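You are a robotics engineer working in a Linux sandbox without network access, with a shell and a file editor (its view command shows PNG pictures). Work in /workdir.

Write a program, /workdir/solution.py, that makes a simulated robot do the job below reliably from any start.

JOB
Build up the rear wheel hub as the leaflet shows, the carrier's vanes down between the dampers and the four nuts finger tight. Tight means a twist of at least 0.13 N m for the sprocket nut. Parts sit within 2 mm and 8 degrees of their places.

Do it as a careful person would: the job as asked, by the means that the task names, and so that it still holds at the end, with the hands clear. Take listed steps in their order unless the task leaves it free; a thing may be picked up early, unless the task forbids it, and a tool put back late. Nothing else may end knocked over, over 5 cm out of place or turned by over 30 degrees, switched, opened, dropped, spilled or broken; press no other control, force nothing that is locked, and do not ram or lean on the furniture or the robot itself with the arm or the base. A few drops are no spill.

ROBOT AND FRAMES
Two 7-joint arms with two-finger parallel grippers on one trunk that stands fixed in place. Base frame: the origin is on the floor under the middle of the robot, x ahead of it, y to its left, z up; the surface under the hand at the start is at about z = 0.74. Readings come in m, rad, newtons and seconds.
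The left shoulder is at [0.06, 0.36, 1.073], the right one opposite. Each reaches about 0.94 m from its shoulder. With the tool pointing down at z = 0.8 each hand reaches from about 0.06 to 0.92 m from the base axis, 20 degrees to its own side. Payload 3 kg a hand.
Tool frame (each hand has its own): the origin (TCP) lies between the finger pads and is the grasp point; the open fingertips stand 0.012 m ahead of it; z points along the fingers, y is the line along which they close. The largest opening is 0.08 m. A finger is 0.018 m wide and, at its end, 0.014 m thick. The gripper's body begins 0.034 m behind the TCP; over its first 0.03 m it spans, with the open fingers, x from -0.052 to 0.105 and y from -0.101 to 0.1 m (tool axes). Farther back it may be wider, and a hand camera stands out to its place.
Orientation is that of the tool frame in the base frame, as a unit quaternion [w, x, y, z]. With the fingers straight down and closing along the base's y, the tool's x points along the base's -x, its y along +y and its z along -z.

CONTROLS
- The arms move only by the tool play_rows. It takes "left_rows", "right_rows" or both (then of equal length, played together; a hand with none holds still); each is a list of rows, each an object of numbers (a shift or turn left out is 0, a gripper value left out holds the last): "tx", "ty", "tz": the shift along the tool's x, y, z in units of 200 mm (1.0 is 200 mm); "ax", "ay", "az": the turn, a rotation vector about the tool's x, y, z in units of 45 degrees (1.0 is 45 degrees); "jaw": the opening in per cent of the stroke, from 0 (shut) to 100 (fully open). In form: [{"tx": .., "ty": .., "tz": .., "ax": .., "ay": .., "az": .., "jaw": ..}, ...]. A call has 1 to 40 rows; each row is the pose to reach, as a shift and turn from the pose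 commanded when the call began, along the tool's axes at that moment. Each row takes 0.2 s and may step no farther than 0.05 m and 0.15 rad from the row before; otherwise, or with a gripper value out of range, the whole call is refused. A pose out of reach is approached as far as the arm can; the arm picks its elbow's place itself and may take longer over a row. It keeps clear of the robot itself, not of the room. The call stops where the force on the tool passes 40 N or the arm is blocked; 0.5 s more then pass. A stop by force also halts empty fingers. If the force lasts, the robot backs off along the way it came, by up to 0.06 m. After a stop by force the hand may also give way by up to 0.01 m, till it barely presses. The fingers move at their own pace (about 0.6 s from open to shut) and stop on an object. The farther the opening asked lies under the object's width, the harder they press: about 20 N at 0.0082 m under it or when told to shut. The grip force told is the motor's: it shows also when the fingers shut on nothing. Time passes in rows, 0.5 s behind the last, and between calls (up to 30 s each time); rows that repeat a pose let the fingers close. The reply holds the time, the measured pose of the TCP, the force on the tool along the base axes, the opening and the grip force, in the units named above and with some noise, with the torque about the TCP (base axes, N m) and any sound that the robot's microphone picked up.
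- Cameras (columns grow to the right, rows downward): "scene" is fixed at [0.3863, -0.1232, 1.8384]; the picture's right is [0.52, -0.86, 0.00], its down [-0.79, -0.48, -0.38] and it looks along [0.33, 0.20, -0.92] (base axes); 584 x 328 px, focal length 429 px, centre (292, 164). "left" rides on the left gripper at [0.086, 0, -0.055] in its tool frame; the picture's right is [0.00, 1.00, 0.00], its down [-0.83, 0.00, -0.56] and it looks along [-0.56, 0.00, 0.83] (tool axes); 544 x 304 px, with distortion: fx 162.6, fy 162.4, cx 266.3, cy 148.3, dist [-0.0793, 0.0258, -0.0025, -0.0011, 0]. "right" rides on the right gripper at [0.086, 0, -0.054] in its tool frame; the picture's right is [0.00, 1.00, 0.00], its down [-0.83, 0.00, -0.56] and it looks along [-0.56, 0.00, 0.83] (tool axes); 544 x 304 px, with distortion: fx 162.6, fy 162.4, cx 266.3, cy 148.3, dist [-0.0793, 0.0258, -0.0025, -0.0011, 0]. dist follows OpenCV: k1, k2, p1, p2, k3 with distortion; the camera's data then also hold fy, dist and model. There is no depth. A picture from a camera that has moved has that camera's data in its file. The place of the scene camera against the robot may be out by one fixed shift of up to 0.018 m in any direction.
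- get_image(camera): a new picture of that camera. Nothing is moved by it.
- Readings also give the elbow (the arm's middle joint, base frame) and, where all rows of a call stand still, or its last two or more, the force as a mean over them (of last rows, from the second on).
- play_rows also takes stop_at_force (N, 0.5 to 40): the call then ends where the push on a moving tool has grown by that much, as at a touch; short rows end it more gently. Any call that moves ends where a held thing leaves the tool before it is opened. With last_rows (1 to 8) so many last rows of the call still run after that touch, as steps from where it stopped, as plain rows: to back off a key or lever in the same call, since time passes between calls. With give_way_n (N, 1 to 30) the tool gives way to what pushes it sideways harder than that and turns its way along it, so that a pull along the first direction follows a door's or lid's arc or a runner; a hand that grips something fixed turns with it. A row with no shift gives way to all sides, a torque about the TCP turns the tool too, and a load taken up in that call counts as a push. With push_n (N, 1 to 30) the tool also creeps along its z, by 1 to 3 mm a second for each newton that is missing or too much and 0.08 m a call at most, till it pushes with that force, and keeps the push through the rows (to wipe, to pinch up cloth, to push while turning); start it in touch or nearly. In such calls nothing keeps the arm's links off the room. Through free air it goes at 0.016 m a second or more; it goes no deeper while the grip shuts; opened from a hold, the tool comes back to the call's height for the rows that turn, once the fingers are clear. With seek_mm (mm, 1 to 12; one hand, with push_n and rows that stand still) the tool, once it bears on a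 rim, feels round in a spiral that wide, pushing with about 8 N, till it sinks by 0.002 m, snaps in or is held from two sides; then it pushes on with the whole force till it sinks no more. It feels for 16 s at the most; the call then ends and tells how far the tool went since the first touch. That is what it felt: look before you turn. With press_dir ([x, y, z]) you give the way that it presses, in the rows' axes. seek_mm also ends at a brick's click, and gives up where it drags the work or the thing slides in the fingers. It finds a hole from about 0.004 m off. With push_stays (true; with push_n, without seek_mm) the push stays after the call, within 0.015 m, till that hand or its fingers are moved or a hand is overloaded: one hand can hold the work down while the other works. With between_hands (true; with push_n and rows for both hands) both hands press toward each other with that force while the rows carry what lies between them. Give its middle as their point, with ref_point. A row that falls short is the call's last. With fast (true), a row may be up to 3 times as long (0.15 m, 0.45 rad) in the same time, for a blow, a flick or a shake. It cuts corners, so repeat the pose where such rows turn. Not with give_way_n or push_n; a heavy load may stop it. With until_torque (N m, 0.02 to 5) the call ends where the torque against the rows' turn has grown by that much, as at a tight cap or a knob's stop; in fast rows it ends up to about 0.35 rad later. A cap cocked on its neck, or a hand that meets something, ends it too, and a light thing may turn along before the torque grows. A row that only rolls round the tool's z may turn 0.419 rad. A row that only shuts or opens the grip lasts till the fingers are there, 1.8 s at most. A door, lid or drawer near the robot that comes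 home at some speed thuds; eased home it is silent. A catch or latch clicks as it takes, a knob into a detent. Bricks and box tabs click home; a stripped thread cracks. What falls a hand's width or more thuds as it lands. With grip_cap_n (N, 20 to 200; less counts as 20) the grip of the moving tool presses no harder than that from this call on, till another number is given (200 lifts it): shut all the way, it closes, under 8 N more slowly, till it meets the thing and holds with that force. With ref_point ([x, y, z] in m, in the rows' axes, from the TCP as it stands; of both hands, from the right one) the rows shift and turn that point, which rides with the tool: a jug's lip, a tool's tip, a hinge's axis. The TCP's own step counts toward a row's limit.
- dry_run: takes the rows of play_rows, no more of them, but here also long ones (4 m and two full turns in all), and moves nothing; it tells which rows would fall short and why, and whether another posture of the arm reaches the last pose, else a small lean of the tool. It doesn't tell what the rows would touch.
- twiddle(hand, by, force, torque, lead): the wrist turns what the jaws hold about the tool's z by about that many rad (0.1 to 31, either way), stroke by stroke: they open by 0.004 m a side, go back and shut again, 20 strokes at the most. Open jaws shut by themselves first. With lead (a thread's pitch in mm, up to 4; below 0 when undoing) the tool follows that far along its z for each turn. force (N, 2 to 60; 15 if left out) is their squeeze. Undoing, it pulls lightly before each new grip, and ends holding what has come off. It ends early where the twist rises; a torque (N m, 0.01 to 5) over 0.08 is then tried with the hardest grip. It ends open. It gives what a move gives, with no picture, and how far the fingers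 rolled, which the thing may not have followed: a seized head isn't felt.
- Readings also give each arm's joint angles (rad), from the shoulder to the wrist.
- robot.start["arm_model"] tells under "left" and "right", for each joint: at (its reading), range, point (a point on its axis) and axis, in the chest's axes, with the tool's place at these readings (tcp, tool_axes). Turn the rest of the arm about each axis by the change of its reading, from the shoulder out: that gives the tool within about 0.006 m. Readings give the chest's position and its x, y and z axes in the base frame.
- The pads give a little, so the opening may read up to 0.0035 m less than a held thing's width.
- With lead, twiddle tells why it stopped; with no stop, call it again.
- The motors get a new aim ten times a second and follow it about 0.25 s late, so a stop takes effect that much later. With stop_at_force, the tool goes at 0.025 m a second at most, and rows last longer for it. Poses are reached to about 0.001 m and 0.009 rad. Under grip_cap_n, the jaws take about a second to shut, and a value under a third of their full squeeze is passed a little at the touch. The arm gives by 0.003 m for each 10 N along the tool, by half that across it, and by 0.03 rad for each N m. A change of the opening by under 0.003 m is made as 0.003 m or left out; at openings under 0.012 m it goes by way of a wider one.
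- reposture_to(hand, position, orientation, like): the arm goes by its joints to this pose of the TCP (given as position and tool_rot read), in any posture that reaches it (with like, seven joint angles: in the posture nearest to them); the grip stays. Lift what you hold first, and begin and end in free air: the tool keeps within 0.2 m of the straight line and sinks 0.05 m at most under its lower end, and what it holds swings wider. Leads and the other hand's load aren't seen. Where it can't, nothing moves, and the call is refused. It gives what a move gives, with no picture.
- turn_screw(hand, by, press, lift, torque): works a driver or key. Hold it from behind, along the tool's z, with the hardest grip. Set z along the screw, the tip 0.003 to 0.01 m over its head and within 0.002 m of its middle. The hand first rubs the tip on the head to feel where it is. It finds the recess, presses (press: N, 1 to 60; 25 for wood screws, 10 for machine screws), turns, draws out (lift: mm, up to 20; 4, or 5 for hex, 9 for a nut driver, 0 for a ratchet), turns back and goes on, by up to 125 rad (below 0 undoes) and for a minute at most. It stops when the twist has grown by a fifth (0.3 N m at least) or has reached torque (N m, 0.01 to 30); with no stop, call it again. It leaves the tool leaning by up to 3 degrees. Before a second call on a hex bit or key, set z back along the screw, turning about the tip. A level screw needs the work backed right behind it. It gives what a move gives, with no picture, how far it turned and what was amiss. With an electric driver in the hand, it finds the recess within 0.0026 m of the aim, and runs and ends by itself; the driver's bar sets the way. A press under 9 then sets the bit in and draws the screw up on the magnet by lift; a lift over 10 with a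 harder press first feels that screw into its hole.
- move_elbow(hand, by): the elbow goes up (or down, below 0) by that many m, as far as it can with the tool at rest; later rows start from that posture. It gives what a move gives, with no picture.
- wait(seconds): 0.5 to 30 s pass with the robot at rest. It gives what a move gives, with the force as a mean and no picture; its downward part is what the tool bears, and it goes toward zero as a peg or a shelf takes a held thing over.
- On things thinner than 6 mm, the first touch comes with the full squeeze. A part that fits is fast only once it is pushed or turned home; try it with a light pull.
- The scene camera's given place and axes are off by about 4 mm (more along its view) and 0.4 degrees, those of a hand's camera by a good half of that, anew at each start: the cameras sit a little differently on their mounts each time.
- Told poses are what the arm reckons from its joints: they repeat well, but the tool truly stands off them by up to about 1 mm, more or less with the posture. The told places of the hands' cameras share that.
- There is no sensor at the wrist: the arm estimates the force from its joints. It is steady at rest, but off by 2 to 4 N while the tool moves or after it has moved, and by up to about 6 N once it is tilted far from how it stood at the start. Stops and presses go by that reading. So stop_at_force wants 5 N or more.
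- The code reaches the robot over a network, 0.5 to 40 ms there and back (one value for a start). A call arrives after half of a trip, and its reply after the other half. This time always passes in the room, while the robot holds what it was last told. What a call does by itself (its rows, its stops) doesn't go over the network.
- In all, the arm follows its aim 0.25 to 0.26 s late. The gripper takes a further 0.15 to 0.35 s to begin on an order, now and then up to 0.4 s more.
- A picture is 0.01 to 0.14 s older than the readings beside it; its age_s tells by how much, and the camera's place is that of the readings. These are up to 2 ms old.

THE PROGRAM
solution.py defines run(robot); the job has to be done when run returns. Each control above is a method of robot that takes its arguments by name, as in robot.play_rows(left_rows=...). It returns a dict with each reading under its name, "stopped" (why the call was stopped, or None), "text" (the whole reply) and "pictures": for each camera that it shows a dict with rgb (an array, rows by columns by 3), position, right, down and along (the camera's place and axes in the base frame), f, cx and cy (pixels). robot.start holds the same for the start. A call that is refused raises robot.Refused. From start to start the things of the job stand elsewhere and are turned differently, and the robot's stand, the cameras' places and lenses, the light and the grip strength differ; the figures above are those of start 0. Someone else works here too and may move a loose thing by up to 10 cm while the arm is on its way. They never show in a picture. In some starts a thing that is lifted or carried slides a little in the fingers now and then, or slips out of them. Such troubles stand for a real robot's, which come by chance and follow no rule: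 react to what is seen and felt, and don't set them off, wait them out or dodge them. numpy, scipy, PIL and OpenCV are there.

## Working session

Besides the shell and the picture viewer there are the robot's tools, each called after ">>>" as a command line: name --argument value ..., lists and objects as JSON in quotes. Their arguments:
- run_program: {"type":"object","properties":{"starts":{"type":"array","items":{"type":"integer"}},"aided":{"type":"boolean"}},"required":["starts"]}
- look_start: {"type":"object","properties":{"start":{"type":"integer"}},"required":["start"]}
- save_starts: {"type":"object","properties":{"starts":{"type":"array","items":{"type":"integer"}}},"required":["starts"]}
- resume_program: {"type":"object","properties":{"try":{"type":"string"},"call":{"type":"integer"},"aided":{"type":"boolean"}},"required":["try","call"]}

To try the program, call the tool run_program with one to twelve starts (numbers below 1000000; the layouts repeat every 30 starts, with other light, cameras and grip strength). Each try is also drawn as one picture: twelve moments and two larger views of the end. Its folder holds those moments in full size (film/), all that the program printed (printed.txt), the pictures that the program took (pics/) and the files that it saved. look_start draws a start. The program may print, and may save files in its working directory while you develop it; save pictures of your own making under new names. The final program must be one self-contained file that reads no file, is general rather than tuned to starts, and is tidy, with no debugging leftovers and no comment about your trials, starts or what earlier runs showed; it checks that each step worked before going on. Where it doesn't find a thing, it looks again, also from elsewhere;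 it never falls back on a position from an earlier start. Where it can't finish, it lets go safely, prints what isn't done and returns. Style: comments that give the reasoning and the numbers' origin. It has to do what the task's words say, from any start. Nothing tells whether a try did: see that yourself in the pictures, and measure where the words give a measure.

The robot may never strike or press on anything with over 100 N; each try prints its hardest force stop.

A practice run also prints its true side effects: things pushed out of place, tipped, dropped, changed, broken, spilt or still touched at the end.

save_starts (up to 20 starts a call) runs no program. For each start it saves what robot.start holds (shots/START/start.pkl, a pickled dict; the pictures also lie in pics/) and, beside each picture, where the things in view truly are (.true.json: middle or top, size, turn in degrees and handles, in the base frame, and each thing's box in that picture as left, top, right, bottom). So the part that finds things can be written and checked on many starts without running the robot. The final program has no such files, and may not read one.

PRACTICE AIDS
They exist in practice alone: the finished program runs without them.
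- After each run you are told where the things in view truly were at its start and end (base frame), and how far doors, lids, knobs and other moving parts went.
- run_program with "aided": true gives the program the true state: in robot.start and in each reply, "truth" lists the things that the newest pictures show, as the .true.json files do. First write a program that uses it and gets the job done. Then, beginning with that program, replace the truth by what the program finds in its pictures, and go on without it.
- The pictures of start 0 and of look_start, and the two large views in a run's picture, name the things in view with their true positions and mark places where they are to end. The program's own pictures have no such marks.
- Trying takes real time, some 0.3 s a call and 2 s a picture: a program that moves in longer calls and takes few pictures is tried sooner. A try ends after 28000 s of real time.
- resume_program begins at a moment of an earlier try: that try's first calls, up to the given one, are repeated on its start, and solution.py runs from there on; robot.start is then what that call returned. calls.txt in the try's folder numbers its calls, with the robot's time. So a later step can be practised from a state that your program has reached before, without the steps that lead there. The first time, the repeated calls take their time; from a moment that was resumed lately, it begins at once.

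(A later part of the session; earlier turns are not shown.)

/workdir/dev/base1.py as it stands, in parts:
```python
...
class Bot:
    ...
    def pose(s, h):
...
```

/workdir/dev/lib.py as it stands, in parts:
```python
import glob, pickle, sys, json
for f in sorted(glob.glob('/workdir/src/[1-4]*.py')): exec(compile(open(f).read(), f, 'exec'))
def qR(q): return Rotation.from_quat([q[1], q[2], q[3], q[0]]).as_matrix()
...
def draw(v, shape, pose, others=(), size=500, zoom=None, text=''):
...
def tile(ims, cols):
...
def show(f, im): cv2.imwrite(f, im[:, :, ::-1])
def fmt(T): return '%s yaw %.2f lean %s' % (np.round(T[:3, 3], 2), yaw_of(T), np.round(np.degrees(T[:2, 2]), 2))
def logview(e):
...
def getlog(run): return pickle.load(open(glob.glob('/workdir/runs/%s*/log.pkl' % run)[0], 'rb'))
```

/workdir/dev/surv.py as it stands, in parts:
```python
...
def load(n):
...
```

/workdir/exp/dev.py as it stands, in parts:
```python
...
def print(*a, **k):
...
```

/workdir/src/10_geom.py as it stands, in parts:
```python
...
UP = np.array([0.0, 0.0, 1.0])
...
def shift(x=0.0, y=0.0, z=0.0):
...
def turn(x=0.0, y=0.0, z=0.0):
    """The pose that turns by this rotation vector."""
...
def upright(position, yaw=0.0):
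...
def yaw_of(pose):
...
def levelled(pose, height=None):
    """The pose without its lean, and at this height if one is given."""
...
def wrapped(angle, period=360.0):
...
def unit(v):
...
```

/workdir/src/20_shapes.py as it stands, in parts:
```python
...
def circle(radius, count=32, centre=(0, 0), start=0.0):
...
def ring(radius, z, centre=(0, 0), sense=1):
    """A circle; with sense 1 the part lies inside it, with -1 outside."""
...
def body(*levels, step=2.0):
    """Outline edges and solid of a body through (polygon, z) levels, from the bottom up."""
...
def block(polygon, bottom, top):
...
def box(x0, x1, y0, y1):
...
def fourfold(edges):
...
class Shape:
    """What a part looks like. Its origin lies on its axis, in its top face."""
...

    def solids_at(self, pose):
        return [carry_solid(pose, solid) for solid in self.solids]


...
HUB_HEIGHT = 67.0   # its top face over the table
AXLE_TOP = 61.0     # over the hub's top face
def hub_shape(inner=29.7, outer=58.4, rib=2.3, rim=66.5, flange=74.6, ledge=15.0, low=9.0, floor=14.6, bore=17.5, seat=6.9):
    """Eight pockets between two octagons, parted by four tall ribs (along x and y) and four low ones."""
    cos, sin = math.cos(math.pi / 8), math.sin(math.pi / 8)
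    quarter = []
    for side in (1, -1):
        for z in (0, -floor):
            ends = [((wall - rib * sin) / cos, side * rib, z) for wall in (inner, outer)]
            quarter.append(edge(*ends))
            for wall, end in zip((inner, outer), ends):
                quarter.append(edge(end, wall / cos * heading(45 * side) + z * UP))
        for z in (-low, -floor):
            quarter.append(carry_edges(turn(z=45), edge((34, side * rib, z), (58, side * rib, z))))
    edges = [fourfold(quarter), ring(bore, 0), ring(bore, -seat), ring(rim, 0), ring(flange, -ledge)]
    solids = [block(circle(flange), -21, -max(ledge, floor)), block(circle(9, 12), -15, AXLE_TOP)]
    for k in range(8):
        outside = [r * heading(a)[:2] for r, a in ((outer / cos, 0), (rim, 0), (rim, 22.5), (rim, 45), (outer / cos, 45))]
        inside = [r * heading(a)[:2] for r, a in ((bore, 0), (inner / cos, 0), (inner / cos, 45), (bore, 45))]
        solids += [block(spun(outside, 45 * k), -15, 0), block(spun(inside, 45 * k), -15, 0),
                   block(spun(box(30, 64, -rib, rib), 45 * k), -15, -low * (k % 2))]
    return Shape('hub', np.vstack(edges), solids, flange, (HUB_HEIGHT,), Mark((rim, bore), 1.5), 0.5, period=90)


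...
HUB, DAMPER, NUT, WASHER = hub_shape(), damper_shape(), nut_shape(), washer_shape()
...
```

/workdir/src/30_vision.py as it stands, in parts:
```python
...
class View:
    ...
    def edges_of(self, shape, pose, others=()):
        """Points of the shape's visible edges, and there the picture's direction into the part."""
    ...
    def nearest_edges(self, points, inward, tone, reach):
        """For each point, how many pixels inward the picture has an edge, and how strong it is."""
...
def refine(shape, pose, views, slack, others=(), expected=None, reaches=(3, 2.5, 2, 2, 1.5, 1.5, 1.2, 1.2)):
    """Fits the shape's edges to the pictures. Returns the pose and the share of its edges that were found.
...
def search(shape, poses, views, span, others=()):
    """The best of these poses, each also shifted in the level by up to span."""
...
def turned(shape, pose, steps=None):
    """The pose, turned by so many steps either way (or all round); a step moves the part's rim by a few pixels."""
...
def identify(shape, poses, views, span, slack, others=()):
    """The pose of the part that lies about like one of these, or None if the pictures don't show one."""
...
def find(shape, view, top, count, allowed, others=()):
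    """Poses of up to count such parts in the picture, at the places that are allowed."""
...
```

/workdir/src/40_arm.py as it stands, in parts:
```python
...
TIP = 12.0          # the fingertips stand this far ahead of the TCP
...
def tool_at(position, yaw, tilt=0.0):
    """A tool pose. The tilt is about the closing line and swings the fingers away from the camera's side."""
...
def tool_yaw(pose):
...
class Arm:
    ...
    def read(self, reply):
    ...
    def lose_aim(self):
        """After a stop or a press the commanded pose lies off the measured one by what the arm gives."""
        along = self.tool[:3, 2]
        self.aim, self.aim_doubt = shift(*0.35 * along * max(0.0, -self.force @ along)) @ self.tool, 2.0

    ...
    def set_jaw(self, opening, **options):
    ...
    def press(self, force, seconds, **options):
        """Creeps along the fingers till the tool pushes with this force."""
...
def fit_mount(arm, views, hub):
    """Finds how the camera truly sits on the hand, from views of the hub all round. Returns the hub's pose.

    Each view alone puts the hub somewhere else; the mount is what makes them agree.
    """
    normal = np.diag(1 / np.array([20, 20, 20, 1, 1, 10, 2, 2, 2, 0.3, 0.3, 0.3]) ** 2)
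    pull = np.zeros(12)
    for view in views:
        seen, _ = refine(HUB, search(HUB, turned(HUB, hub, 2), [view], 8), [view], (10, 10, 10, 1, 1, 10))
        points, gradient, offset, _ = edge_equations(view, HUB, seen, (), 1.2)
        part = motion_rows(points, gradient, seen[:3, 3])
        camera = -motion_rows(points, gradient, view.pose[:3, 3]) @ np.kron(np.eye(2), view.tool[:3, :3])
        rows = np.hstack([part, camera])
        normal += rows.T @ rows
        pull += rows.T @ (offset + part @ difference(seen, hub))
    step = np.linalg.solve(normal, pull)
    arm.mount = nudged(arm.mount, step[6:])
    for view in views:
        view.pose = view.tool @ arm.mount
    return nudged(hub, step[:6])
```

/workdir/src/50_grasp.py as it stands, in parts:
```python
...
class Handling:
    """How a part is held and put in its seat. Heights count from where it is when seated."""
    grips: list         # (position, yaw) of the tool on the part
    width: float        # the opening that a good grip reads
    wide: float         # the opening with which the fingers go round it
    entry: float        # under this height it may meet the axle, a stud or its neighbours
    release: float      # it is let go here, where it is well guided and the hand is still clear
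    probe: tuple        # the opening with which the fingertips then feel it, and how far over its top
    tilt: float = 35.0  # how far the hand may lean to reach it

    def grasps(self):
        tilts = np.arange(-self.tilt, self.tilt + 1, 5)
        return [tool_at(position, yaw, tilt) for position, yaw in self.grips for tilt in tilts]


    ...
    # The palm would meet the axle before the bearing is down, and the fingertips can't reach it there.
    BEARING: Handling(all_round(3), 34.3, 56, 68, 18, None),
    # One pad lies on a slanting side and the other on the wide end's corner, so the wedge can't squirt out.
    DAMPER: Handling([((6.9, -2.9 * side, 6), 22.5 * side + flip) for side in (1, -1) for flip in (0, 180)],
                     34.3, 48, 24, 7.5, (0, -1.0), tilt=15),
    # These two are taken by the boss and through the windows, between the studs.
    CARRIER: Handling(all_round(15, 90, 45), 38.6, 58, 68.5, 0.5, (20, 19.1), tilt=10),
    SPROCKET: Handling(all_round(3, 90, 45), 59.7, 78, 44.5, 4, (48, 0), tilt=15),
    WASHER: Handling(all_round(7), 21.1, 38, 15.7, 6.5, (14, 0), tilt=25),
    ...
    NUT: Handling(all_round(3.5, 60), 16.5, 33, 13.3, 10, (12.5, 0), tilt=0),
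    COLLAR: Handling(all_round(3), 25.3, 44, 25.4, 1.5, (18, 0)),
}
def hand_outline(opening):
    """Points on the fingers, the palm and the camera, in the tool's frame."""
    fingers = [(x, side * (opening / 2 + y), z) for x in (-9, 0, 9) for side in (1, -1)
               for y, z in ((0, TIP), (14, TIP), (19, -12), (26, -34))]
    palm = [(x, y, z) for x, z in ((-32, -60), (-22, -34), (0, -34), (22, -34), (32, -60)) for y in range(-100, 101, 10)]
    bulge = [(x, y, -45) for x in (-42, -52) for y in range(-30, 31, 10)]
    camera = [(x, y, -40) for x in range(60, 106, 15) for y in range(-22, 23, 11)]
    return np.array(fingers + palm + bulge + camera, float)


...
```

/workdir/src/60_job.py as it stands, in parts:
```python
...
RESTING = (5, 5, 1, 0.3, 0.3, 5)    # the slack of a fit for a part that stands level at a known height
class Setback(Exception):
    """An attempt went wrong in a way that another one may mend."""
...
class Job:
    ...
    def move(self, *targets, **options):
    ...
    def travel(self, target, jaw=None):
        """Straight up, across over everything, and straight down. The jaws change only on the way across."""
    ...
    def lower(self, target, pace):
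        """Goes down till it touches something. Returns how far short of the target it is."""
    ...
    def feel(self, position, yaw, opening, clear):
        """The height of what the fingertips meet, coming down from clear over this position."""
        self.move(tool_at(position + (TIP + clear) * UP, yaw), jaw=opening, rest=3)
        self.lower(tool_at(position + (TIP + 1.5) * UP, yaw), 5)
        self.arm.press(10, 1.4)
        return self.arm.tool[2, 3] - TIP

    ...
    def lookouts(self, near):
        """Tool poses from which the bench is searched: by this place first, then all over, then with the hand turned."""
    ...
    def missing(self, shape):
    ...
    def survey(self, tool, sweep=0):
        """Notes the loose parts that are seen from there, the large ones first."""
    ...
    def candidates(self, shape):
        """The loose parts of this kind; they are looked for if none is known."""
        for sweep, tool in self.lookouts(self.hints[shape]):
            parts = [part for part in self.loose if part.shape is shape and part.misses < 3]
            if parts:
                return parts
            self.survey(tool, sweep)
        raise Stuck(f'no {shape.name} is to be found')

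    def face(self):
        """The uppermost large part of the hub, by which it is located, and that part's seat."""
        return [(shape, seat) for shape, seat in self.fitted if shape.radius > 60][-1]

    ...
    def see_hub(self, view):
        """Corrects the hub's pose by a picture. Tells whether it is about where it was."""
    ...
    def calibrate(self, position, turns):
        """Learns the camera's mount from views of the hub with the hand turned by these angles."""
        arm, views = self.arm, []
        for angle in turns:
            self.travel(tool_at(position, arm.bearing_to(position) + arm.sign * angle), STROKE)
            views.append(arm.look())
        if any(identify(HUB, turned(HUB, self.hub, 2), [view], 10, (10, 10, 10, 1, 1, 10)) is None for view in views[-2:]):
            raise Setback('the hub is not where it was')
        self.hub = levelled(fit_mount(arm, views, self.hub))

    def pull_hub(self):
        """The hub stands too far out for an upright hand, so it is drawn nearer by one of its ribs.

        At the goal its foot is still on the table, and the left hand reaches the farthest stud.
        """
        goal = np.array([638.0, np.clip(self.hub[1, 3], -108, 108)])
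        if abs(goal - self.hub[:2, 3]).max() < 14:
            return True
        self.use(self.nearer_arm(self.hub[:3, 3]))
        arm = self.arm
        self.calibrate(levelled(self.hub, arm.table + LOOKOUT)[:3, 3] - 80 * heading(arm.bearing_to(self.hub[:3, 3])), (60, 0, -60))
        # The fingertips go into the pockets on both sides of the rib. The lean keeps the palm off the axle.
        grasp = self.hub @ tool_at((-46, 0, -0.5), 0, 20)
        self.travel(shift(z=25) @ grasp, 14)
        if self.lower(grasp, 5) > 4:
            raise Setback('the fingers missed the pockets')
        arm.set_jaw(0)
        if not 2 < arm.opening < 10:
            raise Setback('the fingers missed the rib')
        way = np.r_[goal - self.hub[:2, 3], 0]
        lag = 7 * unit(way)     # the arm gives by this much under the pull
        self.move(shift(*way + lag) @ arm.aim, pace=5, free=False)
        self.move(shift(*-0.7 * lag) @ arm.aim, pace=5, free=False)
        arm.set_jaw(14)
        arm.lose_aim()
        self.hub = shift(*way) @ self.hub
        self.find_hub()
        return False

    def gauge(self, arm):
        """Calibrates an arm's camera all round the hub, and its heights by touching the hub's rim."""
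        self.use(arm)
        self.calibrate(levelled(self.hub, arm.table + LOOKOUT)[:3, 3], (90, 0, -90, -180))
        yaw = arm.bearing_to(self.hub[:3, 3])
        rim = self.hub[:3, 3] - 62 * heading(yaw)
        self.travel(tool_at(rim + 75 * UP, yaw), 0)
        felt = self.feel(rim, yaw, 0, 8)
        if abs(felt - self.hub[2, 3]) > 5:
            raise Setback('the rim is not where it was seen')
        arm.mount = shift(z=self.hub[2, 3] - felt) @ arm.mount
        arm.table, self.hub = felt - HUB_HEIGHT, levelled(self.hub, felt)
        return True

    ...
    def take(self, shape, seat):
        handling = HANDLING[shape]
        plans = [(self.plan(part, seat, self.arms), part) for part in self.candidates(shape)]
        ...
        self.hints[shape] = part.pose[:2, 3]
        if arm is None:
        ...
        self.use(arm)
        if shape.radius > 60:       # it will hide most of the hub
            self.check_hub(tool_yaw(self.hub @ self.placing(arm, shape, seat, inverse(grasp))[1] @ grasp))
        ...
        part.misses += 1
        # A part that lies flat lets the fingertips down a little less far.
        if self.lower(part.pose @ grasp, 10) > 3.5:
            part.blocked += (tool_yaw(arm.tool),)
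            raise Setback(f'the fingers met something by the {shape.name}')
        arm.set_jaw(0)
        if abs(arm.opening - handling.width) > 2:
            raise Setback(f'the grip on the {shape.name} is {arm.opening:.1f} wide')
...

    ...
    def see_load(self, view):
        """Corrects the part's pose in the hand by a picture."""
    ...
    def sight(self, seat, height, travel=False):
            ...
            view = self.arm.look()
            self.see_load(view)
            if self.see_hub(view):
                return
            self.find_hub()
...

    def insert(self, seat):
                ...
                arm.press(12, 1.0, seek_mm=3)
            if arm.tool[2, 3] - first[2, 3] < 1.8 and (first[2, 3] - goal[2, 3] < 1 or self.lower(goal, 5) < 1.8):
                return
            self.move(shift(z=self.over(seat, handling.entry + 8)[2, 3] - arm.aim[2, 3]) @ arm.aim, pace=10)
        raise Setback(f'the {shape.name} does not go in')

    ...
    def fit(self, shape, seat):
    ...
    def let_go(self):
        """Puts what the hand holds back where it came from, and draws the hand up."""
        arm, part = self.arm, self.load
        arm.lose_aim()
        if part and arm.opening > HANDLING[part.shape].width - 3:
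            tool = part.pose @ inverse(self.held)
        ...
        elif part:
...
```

```bash
cd /workdir/dev; cat > t1.py <<'E'
from lib import *
L = getlog('024_start6')
hub = upright((641.8, -39.3, 807), 6.3)
ims = []
for i in (5, 6, 7, 8):
    v = logview(L[i])
    p = search(HUB, turned(HUB, hub, 2), [v], 10)
    T, q = refine(HUB, p, [v], (10, 10, 10, 1, 1, 10))
    T2, q2 = refine(HUB, hub, [v], (10, 10, 10, 1, 1, 10), reaches=(5,4,3,3,2.5,2,2,1.5,1.5,1.2,1.2))
    print(i, fmt(p), '|', fmt(T), q, '|', fmt(T2), q2)
    ims.append(draw(v, HUB, T, size=640, zoom=2.6))
show('../tmp/a.png', tile(ims, 2))
E
python t1.py
```

```text
5 [641.8  -43.39 807.  ] yaw 6.30 lean [0. 0.] | [644.33 -42.52 802.69] yaw 5.81 lean [-0.08  0.08] 0.8282025819265144 | [643.12 -42.6  805.94] yaw 5.84 lean [1.37 0.46] 0.6023976023976024
6 [637.69 -40.67 807.  ] yaw 6.30 lean [0. 0.] | [640.47 -42.14 802.94] yaw 6.23 lean [-0.12 -0.2 ] 0.7810945273631841 | [640.72 -42.14 802.92] yaw 5.86 lean [ 0.2  -0.17] 0.8053624627606752
7 [641.8  -36.56 807.  ] yaw 6.30 lean [0. 0.] | [641.09 -38.84 802.45] yaw 6.04 lean [0.07 0.05] 0.7862823061630219 | [641.09 -38.88 802.45] yaw 5.97 lean [0.06 0.01] 0.790258449304175
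8 [645.91 -39.3  807.  ] yaw 6.30 lean [0. 0.] | [644.34 -39.01 802.29] yaw 5.92 lean [ 0.08 -0.  ] 0.8500496524329693 | [645.11 -39.36 806.05] yaw 5.62 lean [3.6  1.29] 0.5417895771878073
```

View /workdir/tmp/a.png

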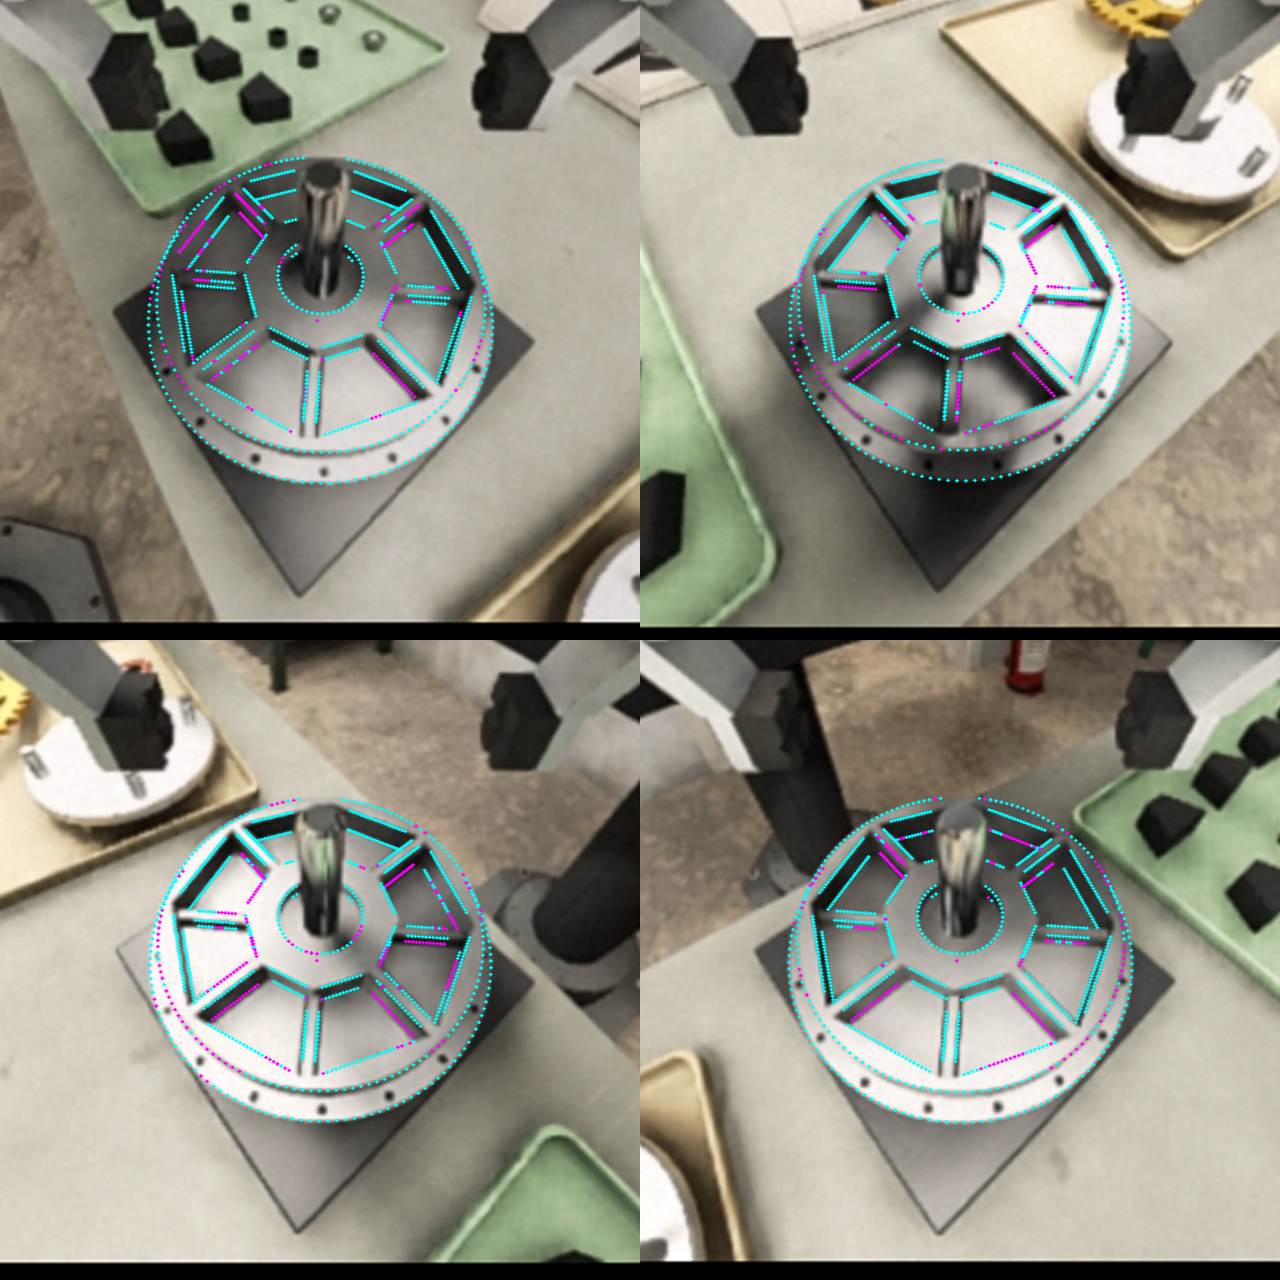

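```bash
cd /workdir/dev; cat > t2.py <<'E'
from lib import *
import itertools
data = []
for run, idx in (('024_start6', (5,6,7,8)), ('024_start20', (17,18,19,20,23,24,25,26)), ('024_start5', (5,6,7,8))):
    L = getlog(run); F = pickle.load(open('/workdir/runs/%s/fits.pkl' % run, 'rb'))
    for i in idx:
        v = logview(L[i])
        f = [f for f in F if f['shape'] == 'hub' and f['views'] == [i] and f['q'] > 0.6]
        h = f[-1]['pose'] if f else upright((641.8, -39.3, 803), 6.3)
        T, q = refine(HUB, search(HUB, turned(HUB, levelled(h), 1), [v], 8), [v], (10, 10, 10, .3, .3, 10))
        data.append((v, T)); print(run, i, fmt(T), round(q, 2))
hs = HUB.solids
for half in (79, 79.5, 80, 80.5, 81):
    row = []
    for top in (-65, -63, -61, -59, -57):
        e, s = body((box(-half, half, -half, half), -67), (box(-half, half, -half, half), top), step=4)
        P = Shape('p', e, [s] + hs, 80, (), None, 0)
        o = []
        for v, T in data:
            pts, n = v.edges_of(P, T); off, st = v.nearest_edges(pts, n, None, 2); o.append(off[st > 6])
        o = np.concatenate(o); row.append('%.2f/%.2f' % (np.median(o), np.median(abs(o))))
    print(half, row)
E
python t2.py
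```

```text
024_start6 5 [644.36 -42.53 802.67] yaw 5.81 lean [-0.07  0.04] 0.83
024_start6 6 [640.69 -42.14 802.87] yaw 5.93 lean [ 0.1  -0.12] 0.81
024_start6 7 [641.09 -38.86 802.44] yaw 6.01 lean [0.04 0.03] 0.79
024_start6 8 [644.33 -39.02 802.29] yaw 5.88 lean [ 0.05 -0.01] 0.84
024_start20 17 [ 643.12 -108.03  804.94] yaw 67.66 lean [-0.07  0.1 ] 0.83
024_start20 18 [ 646.29 -109.58  805.12] yaw 67.86 lean [ 0.1  -0.46] 0.8
024_start20 19 [ 645.11 -112.96  804.89] yaw 68.04 lean [-0.17 -0.31] 0.84
024_start20 20 [ 641.49 -111.5   805.22] yaw 67.79 lean [-0.13 -0.11] 0.82
024_start20 23 [ 644.32 -110.55  812.51] yaw 67.54 lean [ 0.11 -0.5 ] 0.8
024_start20 24 [ 643.88 -110.13  812.54] yaw 67.47 lean [0.01 0.02] 0.8
024_start20 25 [ 643.72 -110.49  812.65] yaw 67.62 lean [-0.03 -0.08] 0.85
024_start20 26 [ 643.84 -110.64  812.54] yaw 67.73 lean [-0.14 -0.14] 0.85
024_start5 5 [ 643.48 -111.13  804.91] yaw 1.54 lean [-0.2   0.22] 0.78
024_start5 6 [ 639.74 -113.21  805.43] yaw 1.63 lean [ 0.21 -0.25] 0.81
024_start5 7 [ 637.87 -110.01  804.71] yaw 1.71 lean [-0.1  -0.33] 0.79
024_start5 8 [ 641.3  -107.94  804.88] yaw 1.70 lean [-0.21 -0.05] 0.81
79 ['-0.10/0.70', '-0.16/0.78', '-0.65/0.90', '-0.82/0.92', '-0.80/0.88']
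79.5 ['-0.40/0.76', '-0.57/0.82', '-0.66/0.78', '-0.58/0.67', '-0.47/0.53']
80 ['-0.55/0.67', '-0.46/0.56', '-0.33/0.43', '-0.19/0.27', '-0.04/0.16']
80.5 ['-0.19/0.41', '-0.06/0.28', '0.07/0.22', '0.24/0.31', '0.41/0.42']
81 ['0.22/0.28', '0.36/0.42', '0.50/0.55', '0.67/0.68', '0.87/0.87']
```

```bash
cd /workdir; python - <<'E'
import re
def sub(f, a, b, n=1):
    s = open(f).read()
    assert s.count(a) >= 1, (f, a)
    open(f, 'w').write(s.replace(a, b) if n == 0 else s.replace(a, b, n))
f = 'src/20_shapes.py'
sub(f, '''    """Eight pockets between two octagons, parted by four tall ribs (along x and y) and four low ones."""''',
       '''    """Eight pockets between two octagons, parted by four tall ribs (along x and y) and four low ones.

    The square foot lies along the tall ribs, and tells them from the low ones at a glance.
    """''')
sub(f, '''    edges = [fourfold(quarter), ring(bore, 0), ring(bore, -seat), ring(rim, 0), ring(flange, -ledge)]
    solids = [block(circle(flange), -21, -max(ledge, floor)), block(circle(9, 12), -15, AXLE_TOP)]
''', '''    foot, plate = body((box(-80, 80, -80, 80), -HUB_HEIGHT), (box(-80, 80, -80, 80), 10 - HUB_HEIGHT), step=2.5)
    edges = [fourfold(quarter), ring(bore, 0), ring(bore, -seat), ring(rim, 0), ring(flange, -ledge), foot]
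    solids = [block(circle(flange), -23, -max(ledge, floor)), block(circle(9, 12), -15, AXLE_TOP), plate]
''')
f = 'src/40_arm.py'
sub(f, "shift(*0.35 * along", "shift(*0.5 * along")
sub(f, '''all round. Returns the hub's pose.

    Each view alone puts the hub somewhere else; the mount is what makes them agree.
''', '''all round.

    Each view alone puts the hub somewhere else; the mount is what makes them agree.
    Returns the hub's pose, or None if it isn't there in all of them.
''')
sub(f, '''        seen, _ = refine(HUB, search(HUB, turned(HUB, hub, 2), [view], 8), [view], (10, 10, 10, 1, 1, 10))
''', '''        poses = [shift(z=z) @ pose for z in range(-12, 13, 4) for pose in turned(HUB, hub, 1)]
        seen = identify(HUB, poses, [view], 12, (10, 10, 10, 0.5, 0.5, 10))
        if seen is None:
            return None
''')
f = 'src/50_grasp.py'
sub(f, '''    palm = [(x, y, z) for x, z in ((-32, -60), (-22, -34), (0, -34), (22, -34), (32, -60)) for y in range(-100, 101, 10)]
    bulge = [(x, y, -45) for x in (-42, -52) for y in range(-30, 31, 10)]
    camera = [(x, y, -40) for x in range(60, 106, 15) for y in range(-22, 23, 11)]
''', '''    palm = [(x, y, z) for x, z in ((-32, -60), (-22, -34), (0, -34), (22, -34), (32, -60)) for y in range(-100, 101, 10)]
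    bulge = [(x, y, -45) for x in (-42, -52) for y in range(-30, 31, 10)]
    camera = [(x, y, -33 if x < 70 else -40) for x in range(35, 106, 10) for y in range(-24, 25, 8)]
''')
sub(f, '''    tilt: float = 35.0  # how far the hand may lean to reach it
''', '''    tilt: float = 35.0  # how far the hand may lean to reach it
    spare: float = 3.5  # the grip still holds when the fingertips come to rest this much higher
''')
sub(f, "34.3, 56, 68, 18, None),", "34.3, 48, 68, 18, None, spare=6.5),")
sub(f, "34.3, 48, 24, 7.5, (0, -1.0), tilt=15),", "34.3, 48, 24, 8.5, (0, 0), tilt=15),")
sub(f, "38.6, 58, 68.5, 0.5, (20, 19.1), tilt=10),", "38.6, 58, 68.5, 0, (20, 20), tilt=10),")
sub(f, "59.7, 78, 44.5, 4, (48, 0), tilt=15),", "59.7, 78, 44.5, 3, (48, 0), tilt=15),")
sub(f, "25.3, 44, 25.4, 1.5, (18, 0)),", "25.3, 40, 25.4, 1.5, (18, 0), spare=6.5),")
f = 'src/60_job.py'
sub(f, '''        self.lower(tool_at(position + (TIP + 1.5) * UP, yaw), 5)
        self.arm.press(10, 1.4)
        return''', '''        self.lower(tool_at(position + (TIP - clear) * UP, yaw), 3)
        return''')
sub(f, '''        if any(identify(HUB, turned(HUB, self.hub, 2), [view], 10, (10, 10, 10, 1, 1, 10)) is None for view in views[-2:]):
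            raise Setback('the hub is not where it was')
        self.hub = levelled(fit_mount(arm, views, self.hub))
''', '''        hub = fit_mount(arm, views, self.hub)
        if hub is None:
            raise Setback('the hub is not where it was')
        self.hub = levelled(hub)
''')
sub(f, '''        grasp = self.hub @ tool_at((-46, 0, -0.5), 0, 20)
        self.travel(shift(z=25) @ grasp, 14)
        if self.lower(grasp, 5) > 4:
            raise Setback('the fingers missed the pockets')
        arm.set_jaw(0)
''', '''        grasp = upright(self.hub[:3, 3], wrapped(yaw_of(self.hub), 90)) @ tool_at((-46, 0, 0), 0, 20)
        self.travel(shift(z=30) @ grasp, 14)
        self.lower(shift(z=-12) @ grasp, 4)
        arm.set_jaw(0)
''')
sub(f, '''        lag = 7 * unit(way)     # the arm gives by this much under the pull
        self.move(shift(*way + lag) @ arm.aim, pace=5, free=False)
        self.move(shift(*-0.7 * lag) @ arm.aim, pace=5, free=False)
        arm.set_jaw(14)
        arm.lose_aim()
''', '''        lag = 7 * unit(way) - 2 * UP    # the arm gives by this much under the pull
        start = arm.aim
        self.move(shift(*lag) @ start, shift(*way + lag) @ start, shift(*way) @ start, pace=5, free=False)
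        arm.set_jaw(14)
''')
sub(f, '''        felt = self.feel(rim, yaw, 0, 8)
        if abs(felt - self.hub[2, 3]) > 5:
''', '''        felt = self.feel(rim, yaw, 0, 15)
        if abs(felt - self.hub[2, 3]) > 12:
''')
sub(f, '''        # A part that lies flat lets the fingertips down a little less far.
        if self.lower(part.pose @ grasp, 10) > 3.5:
            part.blocked += (tool_yaw(arm.tool),)
            raise Setback(f'the fingers met something by the {shape.name}')
        arm.set_jaw(0)
''', '''        # A tray's rim, or the table under a flat part, lets the fingertips down less far.
        short = self.lower(part.pose @ grasp, 10)
        if short > handling.spare:
            part.blocked += (tool_yaw(arm.tool),)
            raise Setback(f'the fingers met something by the {shape.name}')
        if short > 1.5:
            self.move(shift(z=0.5) @ arm.aim, free=False)
        arm.set_jaw(0)
''')
sub(f, '''            self.see_load(view)
            if self.see_hub(view):
''', '''            self.see_load(view)
            if self.load.shape.large or self.see_hub(view):
''')
sub(f, "if shape.radius > 60:       # it will", "if shape.large:     # it will")
sub(f, "if shape.radius > 60][-1]", "if shape.large][-1]")
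sub('src/20_shapes.py', '''    def solids_at(self, pose):''', '''    @property
    def large(self):
        """Whether it covers the hub's face."""
        return self.radius > 60

    def solids_at(self, pose):''')
sub(f, '''            if arm.tool[2, 3] - first[2, 3] < 1.8 and (first[2, 3] - goal[2, 3] < 1 or self.lower(goal, 5) < 1.8):
                return
''', '''            if arm.tool[2, 3] - first[2, 3] < 1.8:
                # A large part goes in unseen, so it has to be felt landing.
                beyond = 5.0 * shape.large
                short = self.lower(shift(z=-beyond) @ goal, 5) - beyond if first[2, 3] - goal[2, 3] > 1 else 0.0
                if short < -2.5:
                    raise Setback(f'the hub is not under the {shape.name}')
                if short < 1.8:
                    return
''')
sub(f, '''        arm, part = self.arm, self.load
        arm.lose_aim()
''', '''        arm, part = self.arm, self.load
''')
sub(f, '''        for sweep, tool in self.lookouts(self.hints[shape]):
            parts = [part for part in self.loose if part.shape is shape and part.misses < 3]
            if parts:
                return parts
            self.survey(tool, sweep)
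        raise''', '''        for sweep, tool in self.lookouts(self.hints[shape]):
            parts = [part for part in self.loose if part.shape is shape]
            if any(part.misses < 3 for part in parts) or len(parts) >= self.missing(shape):
                return parts
            self.survey(tool, sweep)
        raise''')
E
cd dev; cat > t3.py <<'E'
from lib import *
import time
for run in ('024_start6', '024_start20', '024_start5', '024_start0'):
    L = getlog(run); F = pickle.load(open('/workdir/runs/%s/fits.pkl' % run, 'rb'))
    for f in [f for f in F if f['shape'] == 'hub' and f['q'] > 0.5 and 'find' in f['who']][:6]:
        v = logview(L[f['views'][0]]); v.pose = f['poses'][0]; t = time.time()
        r = find(HUB, v, 807, 1, lambda p: True); t = time.time() - t
        qs = [refine(HUB, r[0] @ turn(z=a), [v], (5,5,2,.3,.3,10))[1] for a in (0, 45)]
        print(run, f['views'], fmt(f['pose'])[:38], '->', fmt(r[0])[:38], np.round(qs, 2), '%.1f s' % t)
E
python t3.py
```

```text
024_start6 [0] [828.63 -36.83 810.35] yaw 6.31 lean [ -> [829.37 -36.93 809.76] yaw 6.56 lean [ [0.75 0.58] 2.0 s
024_start6 [4] [641.79 -39.26 810.9 ] yaw 5.87 lean [ -> [642.12 -39.26 810.38] yaw 5.90 lean [ [0.78 0.66] 2.3 s
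024_start6 [9] [641.93 -39.33 810.54] yaw 6.71 lean [ -> [642.09 -39.31 810.3 ] yaw 6.34 lean [ [0.73 0.65] 2.2 s
024_start6 [14] [641.87 -39.27 810.75] yaw 6.22 lean [ -> [642.15 -39.28 810.33] yaw 5.92 lean [ [0.75 0.66] 3.6 s
024_start6 [19] [641.99 -39.2  810.43] yaw 5.95 lean [ -> [642.26 -39.21 809.99] yaw 5.87 lean [ [0.7  0.63] 3.5 s
024_start6 [24] [642.09 -39.14 810.46] yaw 51.92 lean  -> [642.24 -39.2  810.28] yaw 6.25 lean [ [0.75 0.67] 3.6 s
024_start20 [0] [ 836.1  -101.75  812.1 ] yaw 86.41 le -> [ 836.51 -101.97  811.86] yaw 86.30 le [0.83 0.67] 3.6 s
024_start20 [4] [ 703.92 -102.8   811.41] yaw 39.90 le -> [ 703.53 -102.68  812.1 ] yaw 85.71 le [0.87 0.81] 2.2 s
024_start20 [8] [ 703.81 -102.7   812.34] yaw 85.53 le -> [ 704.44 -103.11  810.32] yaw 85.55 le [0.82 0.7 ] 2.4 s
024_start20 [12] [ 674.66 -105.76  809.48] yaw 77.01 le -> [ 674.57 -105.88  809.95] yaw 76.89 le [0.84 0.75] 2.1 s
024_start20 [16] [ 646.32 -112.    806.75] yaw 68.74 le -> [ 644.95 -110.8   810.77] yaw 67.51 le [0.76 0.62] 3.9 s
024_start5 [0] [ 837.32 -136.33  806.16] yaw 2.07 lea -> [ 839.06 -137.81  804.81] yaw 2.12 lea [0.8  0.62] 6.0 s
024_start5 [4] [ 640.25 -110.91  807.89] yaw 1.52 lea -> [ 640.61 -110.96  807.39] yaw 1.39 lea [0.75 0.62] 2.8 s
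024_start0 [0] [834.05  59.67 810.79] yaw 1.40 lean [ -> [837.3   60.27 807.82] yaw 1.09 lean [ [0.68 0.59] 2.1 s
024_start0 [4] [645.16  61.52 810.  ] yaw 0.95 lean [ -> [645.57  61.52 809.45] yaw 0.97 lean [ [0.79 0.68] 3.1 s
```

```bash
cd /workdir; cat > dev/ed.py <<'E'
def sub(f, a, b, n=1):
    f = '/workdir/src/' + {1: '10_geom.py', 2: '20_shapes.py', 3: '30_vision.py', 4: '40_arm.py', 5: '50_grasp.py', 6: '60_job.py'}[f] if isinstance(f, int) else f
    s = open(f).read()
    assert s.count(a) >= 1, (f, a)
    open(f, 'w').write(s.replace(a, b) if n == 0 else s.replace(a, b, n))
E
cd dev; python - <<'E'
from ed import sub
sub(6, '''        self.hub = levelled(hub)
''', '''        # An eighth of a turn swaps the tall ribs and the low ones, which a single view may confuse.
        fits = [refine(HUB, hub @ turn(z=angle), views, RESTING) for angle in (0, 45)]
        self.hub = levelled(max(fits, key=lambda fit: fit[1])[0])
''')
E
cd ..; ./build.sh exp/none.py
```

```text
1340 solution.py
```

>>> run_program --starts '[0,5,6,20]' --aided true

```text
start 0: the program ran to its end; ended at 1227 s after 808 calls; force stops 0; side effects: none; picture: runs/025_start0/film.png
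truly, at the start (base frame, m): rear wheel hub middle [0.833, 0.059, 0.803], turned -89.0 degrees; wheel bearing middle [0.635, -0.308, 0.751], turned -4.0 degrees; rubber damper middle [0.627, 0.447, 0.756], turned 0.0 degrees; rubber damper middle [0.627, 0.379, 0.756], turned -6.0 degrees; rubber damper middle [0.627, 0.311, 0.756], turned 7.0 degrees; rubber damper middle [0.627, 0.243, 0.756], turned -2.0 degrees; rubber damper middle [0.695, 0.447, 0.756], turned 0.0 degrees; rubber damper middle [0.695, 0.379, 0.756], turned -6.0 degrees; rubber damper middle [0.695, 0.311, 0.756], turned 7.0 degrees; rubber damper middle [0.695, 0.243, 0.756], turned -2.0 degrees; sprocket carrier middle [0.676, -0.152, 0.767], turned -90.0 degrees; gold sprocket middle [0.805, -0.284, 0.767], turned -90.0 degrees; steel washer middle [0.825, 0.435, 0.753], turned -90.0 degrees; steel washer middle [0.825, 0.375, 0.753], turned -90.0 degrees; steel washer middle [0.825, 0.315, 0.753], turned -90.0 degrees; steel washer middle [0.825, 0.255, 0.753], turned -90.0 degrees
truly, at the end (base frame, m): rear wheel hub middle [0.644, 0.063, 0.803], turned -89.0 degrees; rubber damper middle [0.662, 0.022, 0.804], turned -67.0 degrees; rubber damper middle [0.629, 0.021, 0.804], turned -111.0 degrees; sprocket carrier middle [0.644, 0.063, 0.823], turned -90.0 degrees; gold sprocket middle [0.644, 0.063, 0.827], turned -90.0 degrees; steel washer middle [0.644, 0.009, 0.831], turned -121.0 degrees; steel washer middle [0.59, 0.063, 0.831], turned -121.0 degrees; steel washer middle [0.645, 0.117, 0.831], turned -121.0 degrees; steel washer middle [0.699, 0.063, 0.831], turned -97.0 degrees; blue axle collar middle [0.645, 0.063, 0.851], turned -10.0 degrees; sprocket nut middle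 [0.644, 0.117, 0.838], turned -77.0 degrees; sprocket nut middle [0.59, 0.063, 0.838], turned -166.0 degrees; sprocket nut middle [0.644, 0.009, 0.838], turned 43.0 degrees; sprocket nut middle [0.698, 0.063, 0.838], turned 13.0 degrees; green damper tray middle [0.725, 0.345, 0.747], turned -90.0 degrees; beige sprocket tray middle [0.75, -0.226, 0.755], turned -90.0 degrees
Trying again to fit a nut: the nut is not where it was
Trying again to fit a nut: the nut is not where it was
The hub is built up and the nuts are tight.
real 1219 s, sim 1227 s, 808 calls, 103 looks

start 5: the program ran to its end; ended at 1455 s after 968 calls; force stops 0; side effects: none; picture: runs/025_start5/film.png
truly, at the start (base frame, m): rear wheel hub middle [0.836, -0.136, 0.803], turned -87.0 degrees; wheel bearing middle [0.64, -0.49, 0.751], turned -90.0 degrees; rubber damper middle [0.655, 0.257, 0.756], turned -4.0 degrees; rubber damper middle [0.649, 0.189, 0.756], turned -10.0 degrees; rubber damper middle [0.644, 0.122, 0.756], turned 3.0 degrees; rubber damper middle [0.644, 0.037, 0.756], turned 160.0 degrees; rubber damper middle [0.722, 0.252, 0.756], turned -4.0 degrees; rubber damper middle [0.717, 0.184, 0.756], turned -10.0 degrees; rubber damper middle [0.712, 0.116, 0.756], turned 3.0 degrees; rubber damper middle [0.707, 0.049, 0.756], turned -6.0 degrees; sprocket carrier middle [0.656, -0.336, 0.767], turned -90.0 degrees; gold sprocket middle [0.786, -0.467, 0.767], turned -90.0 degrees; blue axle collar middle [0.82, -0.31, 0.751], turned -90.0 degrees; sprocket nut middle [0.789, 0.235, 0.749], turned -94.0 degrees; sprocket nut middle [0.788, 0.157, 0.749], turned -130.0 degrees; sprocket nut middle [0.78, 0.115, 0.749], turned -94.0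 degrees
truly, at the end (base frame, m): rear wheel hub middle [0.641, -0.111, 0.803], turned -88.0 degrees; rubber damper middle [0.659, -0.152, 0.804], turned -66.0 degrees; rubber damper middle [0.6, -0.129, 0.804], turned -156.0 degrees; rubber damper middle [0.626, -0.153, 0.804], turned -111.0 degrees; sprocket carrier middle [0.641, -0.111, 0.823], turned -90.0 degrees; gold sprocket middle [0.641, -0.11, 0.827], turned 1.0 degrees; steel washer middle [0.695, -0.111, 0.831], turned -125.0 degrees; steel washer middle [0.641, -0.057, 0.831], turned -109.0 degrees; steel washer middle [0.587, -0.111, 0.831], turned -125.0 degrees; steel washer middle [0.642, -0.164, 0.831], turned -124.0 degrees; blue axle collar middle [0.641, -0.111, 0.851], turned -37.0 degrees; sprocket nut middle [0.587, -0.111, 0.838], turned -113.0 degrees; sprocket nut middle [0.641, -0.057, 0.838], turned -84.0 degrees; sprocket nut middle [0.695, -0.11, 0.838], turned -54.0 degrees; sprocket nut middle [0.642, -0.165, 0.838], turned -145.0 degrees; beige sprocket tray middle [0.73, -0.41, 0.755], turned -90.0 degrees
Trying again to fit a damper: the damper is not where it was
Trying again to fit a damper: the damper is not where it was
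Trying again to fit a nut: the nut is not where it was
Trying again to fit a nut: the nut is not where it was
Trying again to fit a collar: the hub is not under the collar
Trying again to fit a collar: the collar does not go in
Trying again to fit a collar: the collar does not go in
The hub is built up and the nuts are tight.
real 1430 s, sim 1454 s, 968 calls, 128 looks

start 6: the program ran to its end; ended at 746 s after 457 calls; force stops 3, the hardest at 40 N; side effects: none; picture: runs/025_start6/film.png
truly, at the start (base frame, m): rear wheel hub middle [0.832, -0.036, 0.803], turned -84.0 degrees; wheel bearing middle [0.625, -0.368, 0.751], turned -172.0 degrees; rubber damper middle [0.624, 0.326, 0.756], turned 5.0 degrees; rubber damper middle [0.629, 0.259, 0.756], turned -1.0 degrees; rubber damper middle [0.635, 0.191, 0.756], turned 12.0 degrees; rubber damper middle [0.64, 0.123, 0.756], turned 3.0 degrees; rubber damper middle [0.692, 0.332, 0.756], turned 5.0 degrees; rubber damper middle [0.697, 0.264, 0.756], turned -1.0 degrees; rubber damper middle [0.703, 0.196, 0.756], turned 12.0 degrees; rubber damper middle [0.708, 0.129, 0.756], turned 3.0 degrees; sprocket carrier middle [0.672, -0.249, 0.767], turned -94.0 degrees; gold sprocket middle [0.792, -0.39, 0.767], turned -94.0 degrees; steel washer middle [0.822, 0.33, 0.753], turned -85.0 degrees; steel washer middle [0.827, 0.271, 0.753], turned -85.0 degrees; steel washer middle [0.832, 0.211, 0.753], turned -85.0 degrees; steel washer middle [0.837, 0.151, 0.753], turned -85.0 degrees
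truly, at the end (base frame, m): rear wheel hub middle [0.64, -0.048, 0.803], turned -86.0 degrees; rubber damper middle [0.66, -0.087, 0.804], turned -64.0 degrees; rubber damper middle [0.601, -0.067, 0.804], turned -154.0 degrees; rubber damper middle [0.626, -0.09, 0.804], turned -108.0 degrees; sprocket carrier middle [0.641, -0.048, 0.823], turned -86.0 degrees; gold sprocket middle [0.641, -0.047, 0.827], turned 4.0 degrees; steel washer middle [0.637, 0.005, 0.831], turned -110.0 degrees; steel washer middle [0.695, -0.044, 0.831], turned -109.0 degrees; steel washer middle [0.832, 0.211, 0.753], turned -85.0 degrees; steel washer middle [0.837, 0.151, 0.753], turned -85.0 degrees; blue axle collar middle [0.827, -0.439, 0.751], turned -88.0 degrees; sprocket nut middle [0.771, 0.323, 0.749], turned 164.0 degrees; sprocket nut middle [0.765, 0.266, 0.749], turned -85.0 degrees; sprocket nut middle [0.77, 0.206, 0.749], turned -85.0 degrees; sprocket nut middle [0.775, 0.164, 0.749], turned -160.0 degrees; beige sprocket tray middle [0.74, -0.329, 0.755], turned -94.0 degrees
Trying again to bring the hub within reach: stopped in row 12 (right hand): the force on the tool passed its limit at 40 N (the readings are from after the stop); the commanded pose is now the measured one
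Trying again to bring the hub within reach: stopped in row 27 (right hand): the force on the tool passed its limit at 40 N (the readings are from after the stop); the commanded pose is now the measured one
Trying again to bring the hub within reach: stopped in row 9 (right hand): the force on the tool passed its limit at 40 N (the readings are from after the stop); the commanded pose is now the measured one
Trying again to fit a washer: the washer is not where it was
Trying again to fit a washer: the washer is not where it was
Trying again to fit a washer: the washer is not where it was
Trying again to fit a washer: the washer is not where it was
Trying again to fit a washer: the washer is not where it was
Trying again to fit a washer: the washer is not where it was
Trying again to fit a washer: the washer is not where it was
Stopped: could not fit a washer
Not fitted: 2 x washer, 4 x nut, 1 x collar
real 662 s, sim 746 s, 457 calls, 98 looks

start 20: the program ran to its end; ended at 463 s after 255 calls; force stops 1, the hardest at 40 N; side effects: none; picture: runs/025_start20/film.png
truly, at the start (base frame, m): rear wheel hub middle [0.839, -0.103, 0.803], turned -94.0 degrees; wheel bearing middle [0.632, -0.533, 0.751], turned -93.0 degrees; rubber damper middle [0.627, 0.247, 0.756], turned 0.0 degrees; rubber damper middle [0.627, 0.179, 0.756], turned -6.0 degrees; rubber damper middle [0.627, 0.111, 0.756], turned 7.0 degrees; rubber damper middle [0.627, 0.043, 0.756], turned -2.0 degrees; rubber damper middle [0.695, 0.247, 0.756], turned 0.0 degrees; rubber damper middle [0.695, 0.179, 0.756], turned -6.0 degrees; rubber damper middle [0.695, 0.111, 0.756], turned 7.0 degrees; rubber damper middle [0.695, 0.043, 0.756], turned -2.0 degrees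; sprocket carrier middle [0.656, -0.336, 0.767], turned -90.0 degrees; gold sprocket middle [0.786, -0.467, 0.767], turned -90.0 degrees; steel washer middle [0.825, 0.235, 0.753], turned -90.0 degrees; steel washer middle [0.825, 0.175, 0.753], turned -90.0 degrees; steel washer middle [0.825, 0.115, 0.753], turned -90.0 degrees; steel washer middle [0.825, 0.055, 0.753], turned -90.0 degrees
truly, at the end (base frame, m): rear wheel hub middle [0.645, -0.102, 0.803], turned -94.0 degrees; wheel bearing middle [0.645, -0.102, 0.807], turned -51.0 degrees; rubber damper middle [0.63, -0.061, 0.804], turned 108.0 degrees; rubber damper middle [0.659, -0.143, 0.804], turned -72.0 degrees; rubber damper middle [0.686, -0.087, 0.804], turned 19.0 degrees; rubber damper middle [0.627, 0.043, 0.756], turned -2.0 degrees; rubber damper middle [0.605, -0.082, 0.804], turned 154.0 degrees; rubber damper middle [0.625, -0.141, 0.804], turned -116.0 degrees; rubber damper middle [0.664, -0.062, 0.804], turned 65.0 degrees; rubber damper middle [0.684, -0.121, 0.804], turned -26.0 degrees; sprocket carrier middle [0.656, -0.336, 0.767], turned -90.0 degrees; gold sprocket middle [0.786, -0.467, 0.767], turned -90.0 degrees; steel washer middle [0.825, 0.235, 0.753], turned -90.0 degrees; steel washer middle [0.825, 0.175, 0.753], turned -90.0 degrees; steel washer middle [0.825, 0.115, 0.753], turned -90.0 degrees; steel washer middle [0.825, 0.055, 0.753], turned -90.0 degrees
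Trying again to fit a damper: the damper is out of reach
Trying again to fit a damper: the damper is out of reach
Trying again to fit a damper: the damper is out of reach
Trying again to fit a damper: the damper is out of reach
Trying again to fit a damper: the damper is out of reach
Trying again to fit a damper: the damper is out of reach
Stopped: could not fit a damper
Not fitted: 1 x damper, 1 x carrier, 1 x sprocket, 4 x washer, 4 x nut, 1 x collar
real 405 s, sim 463 s, 255 calls, 50 looks
```

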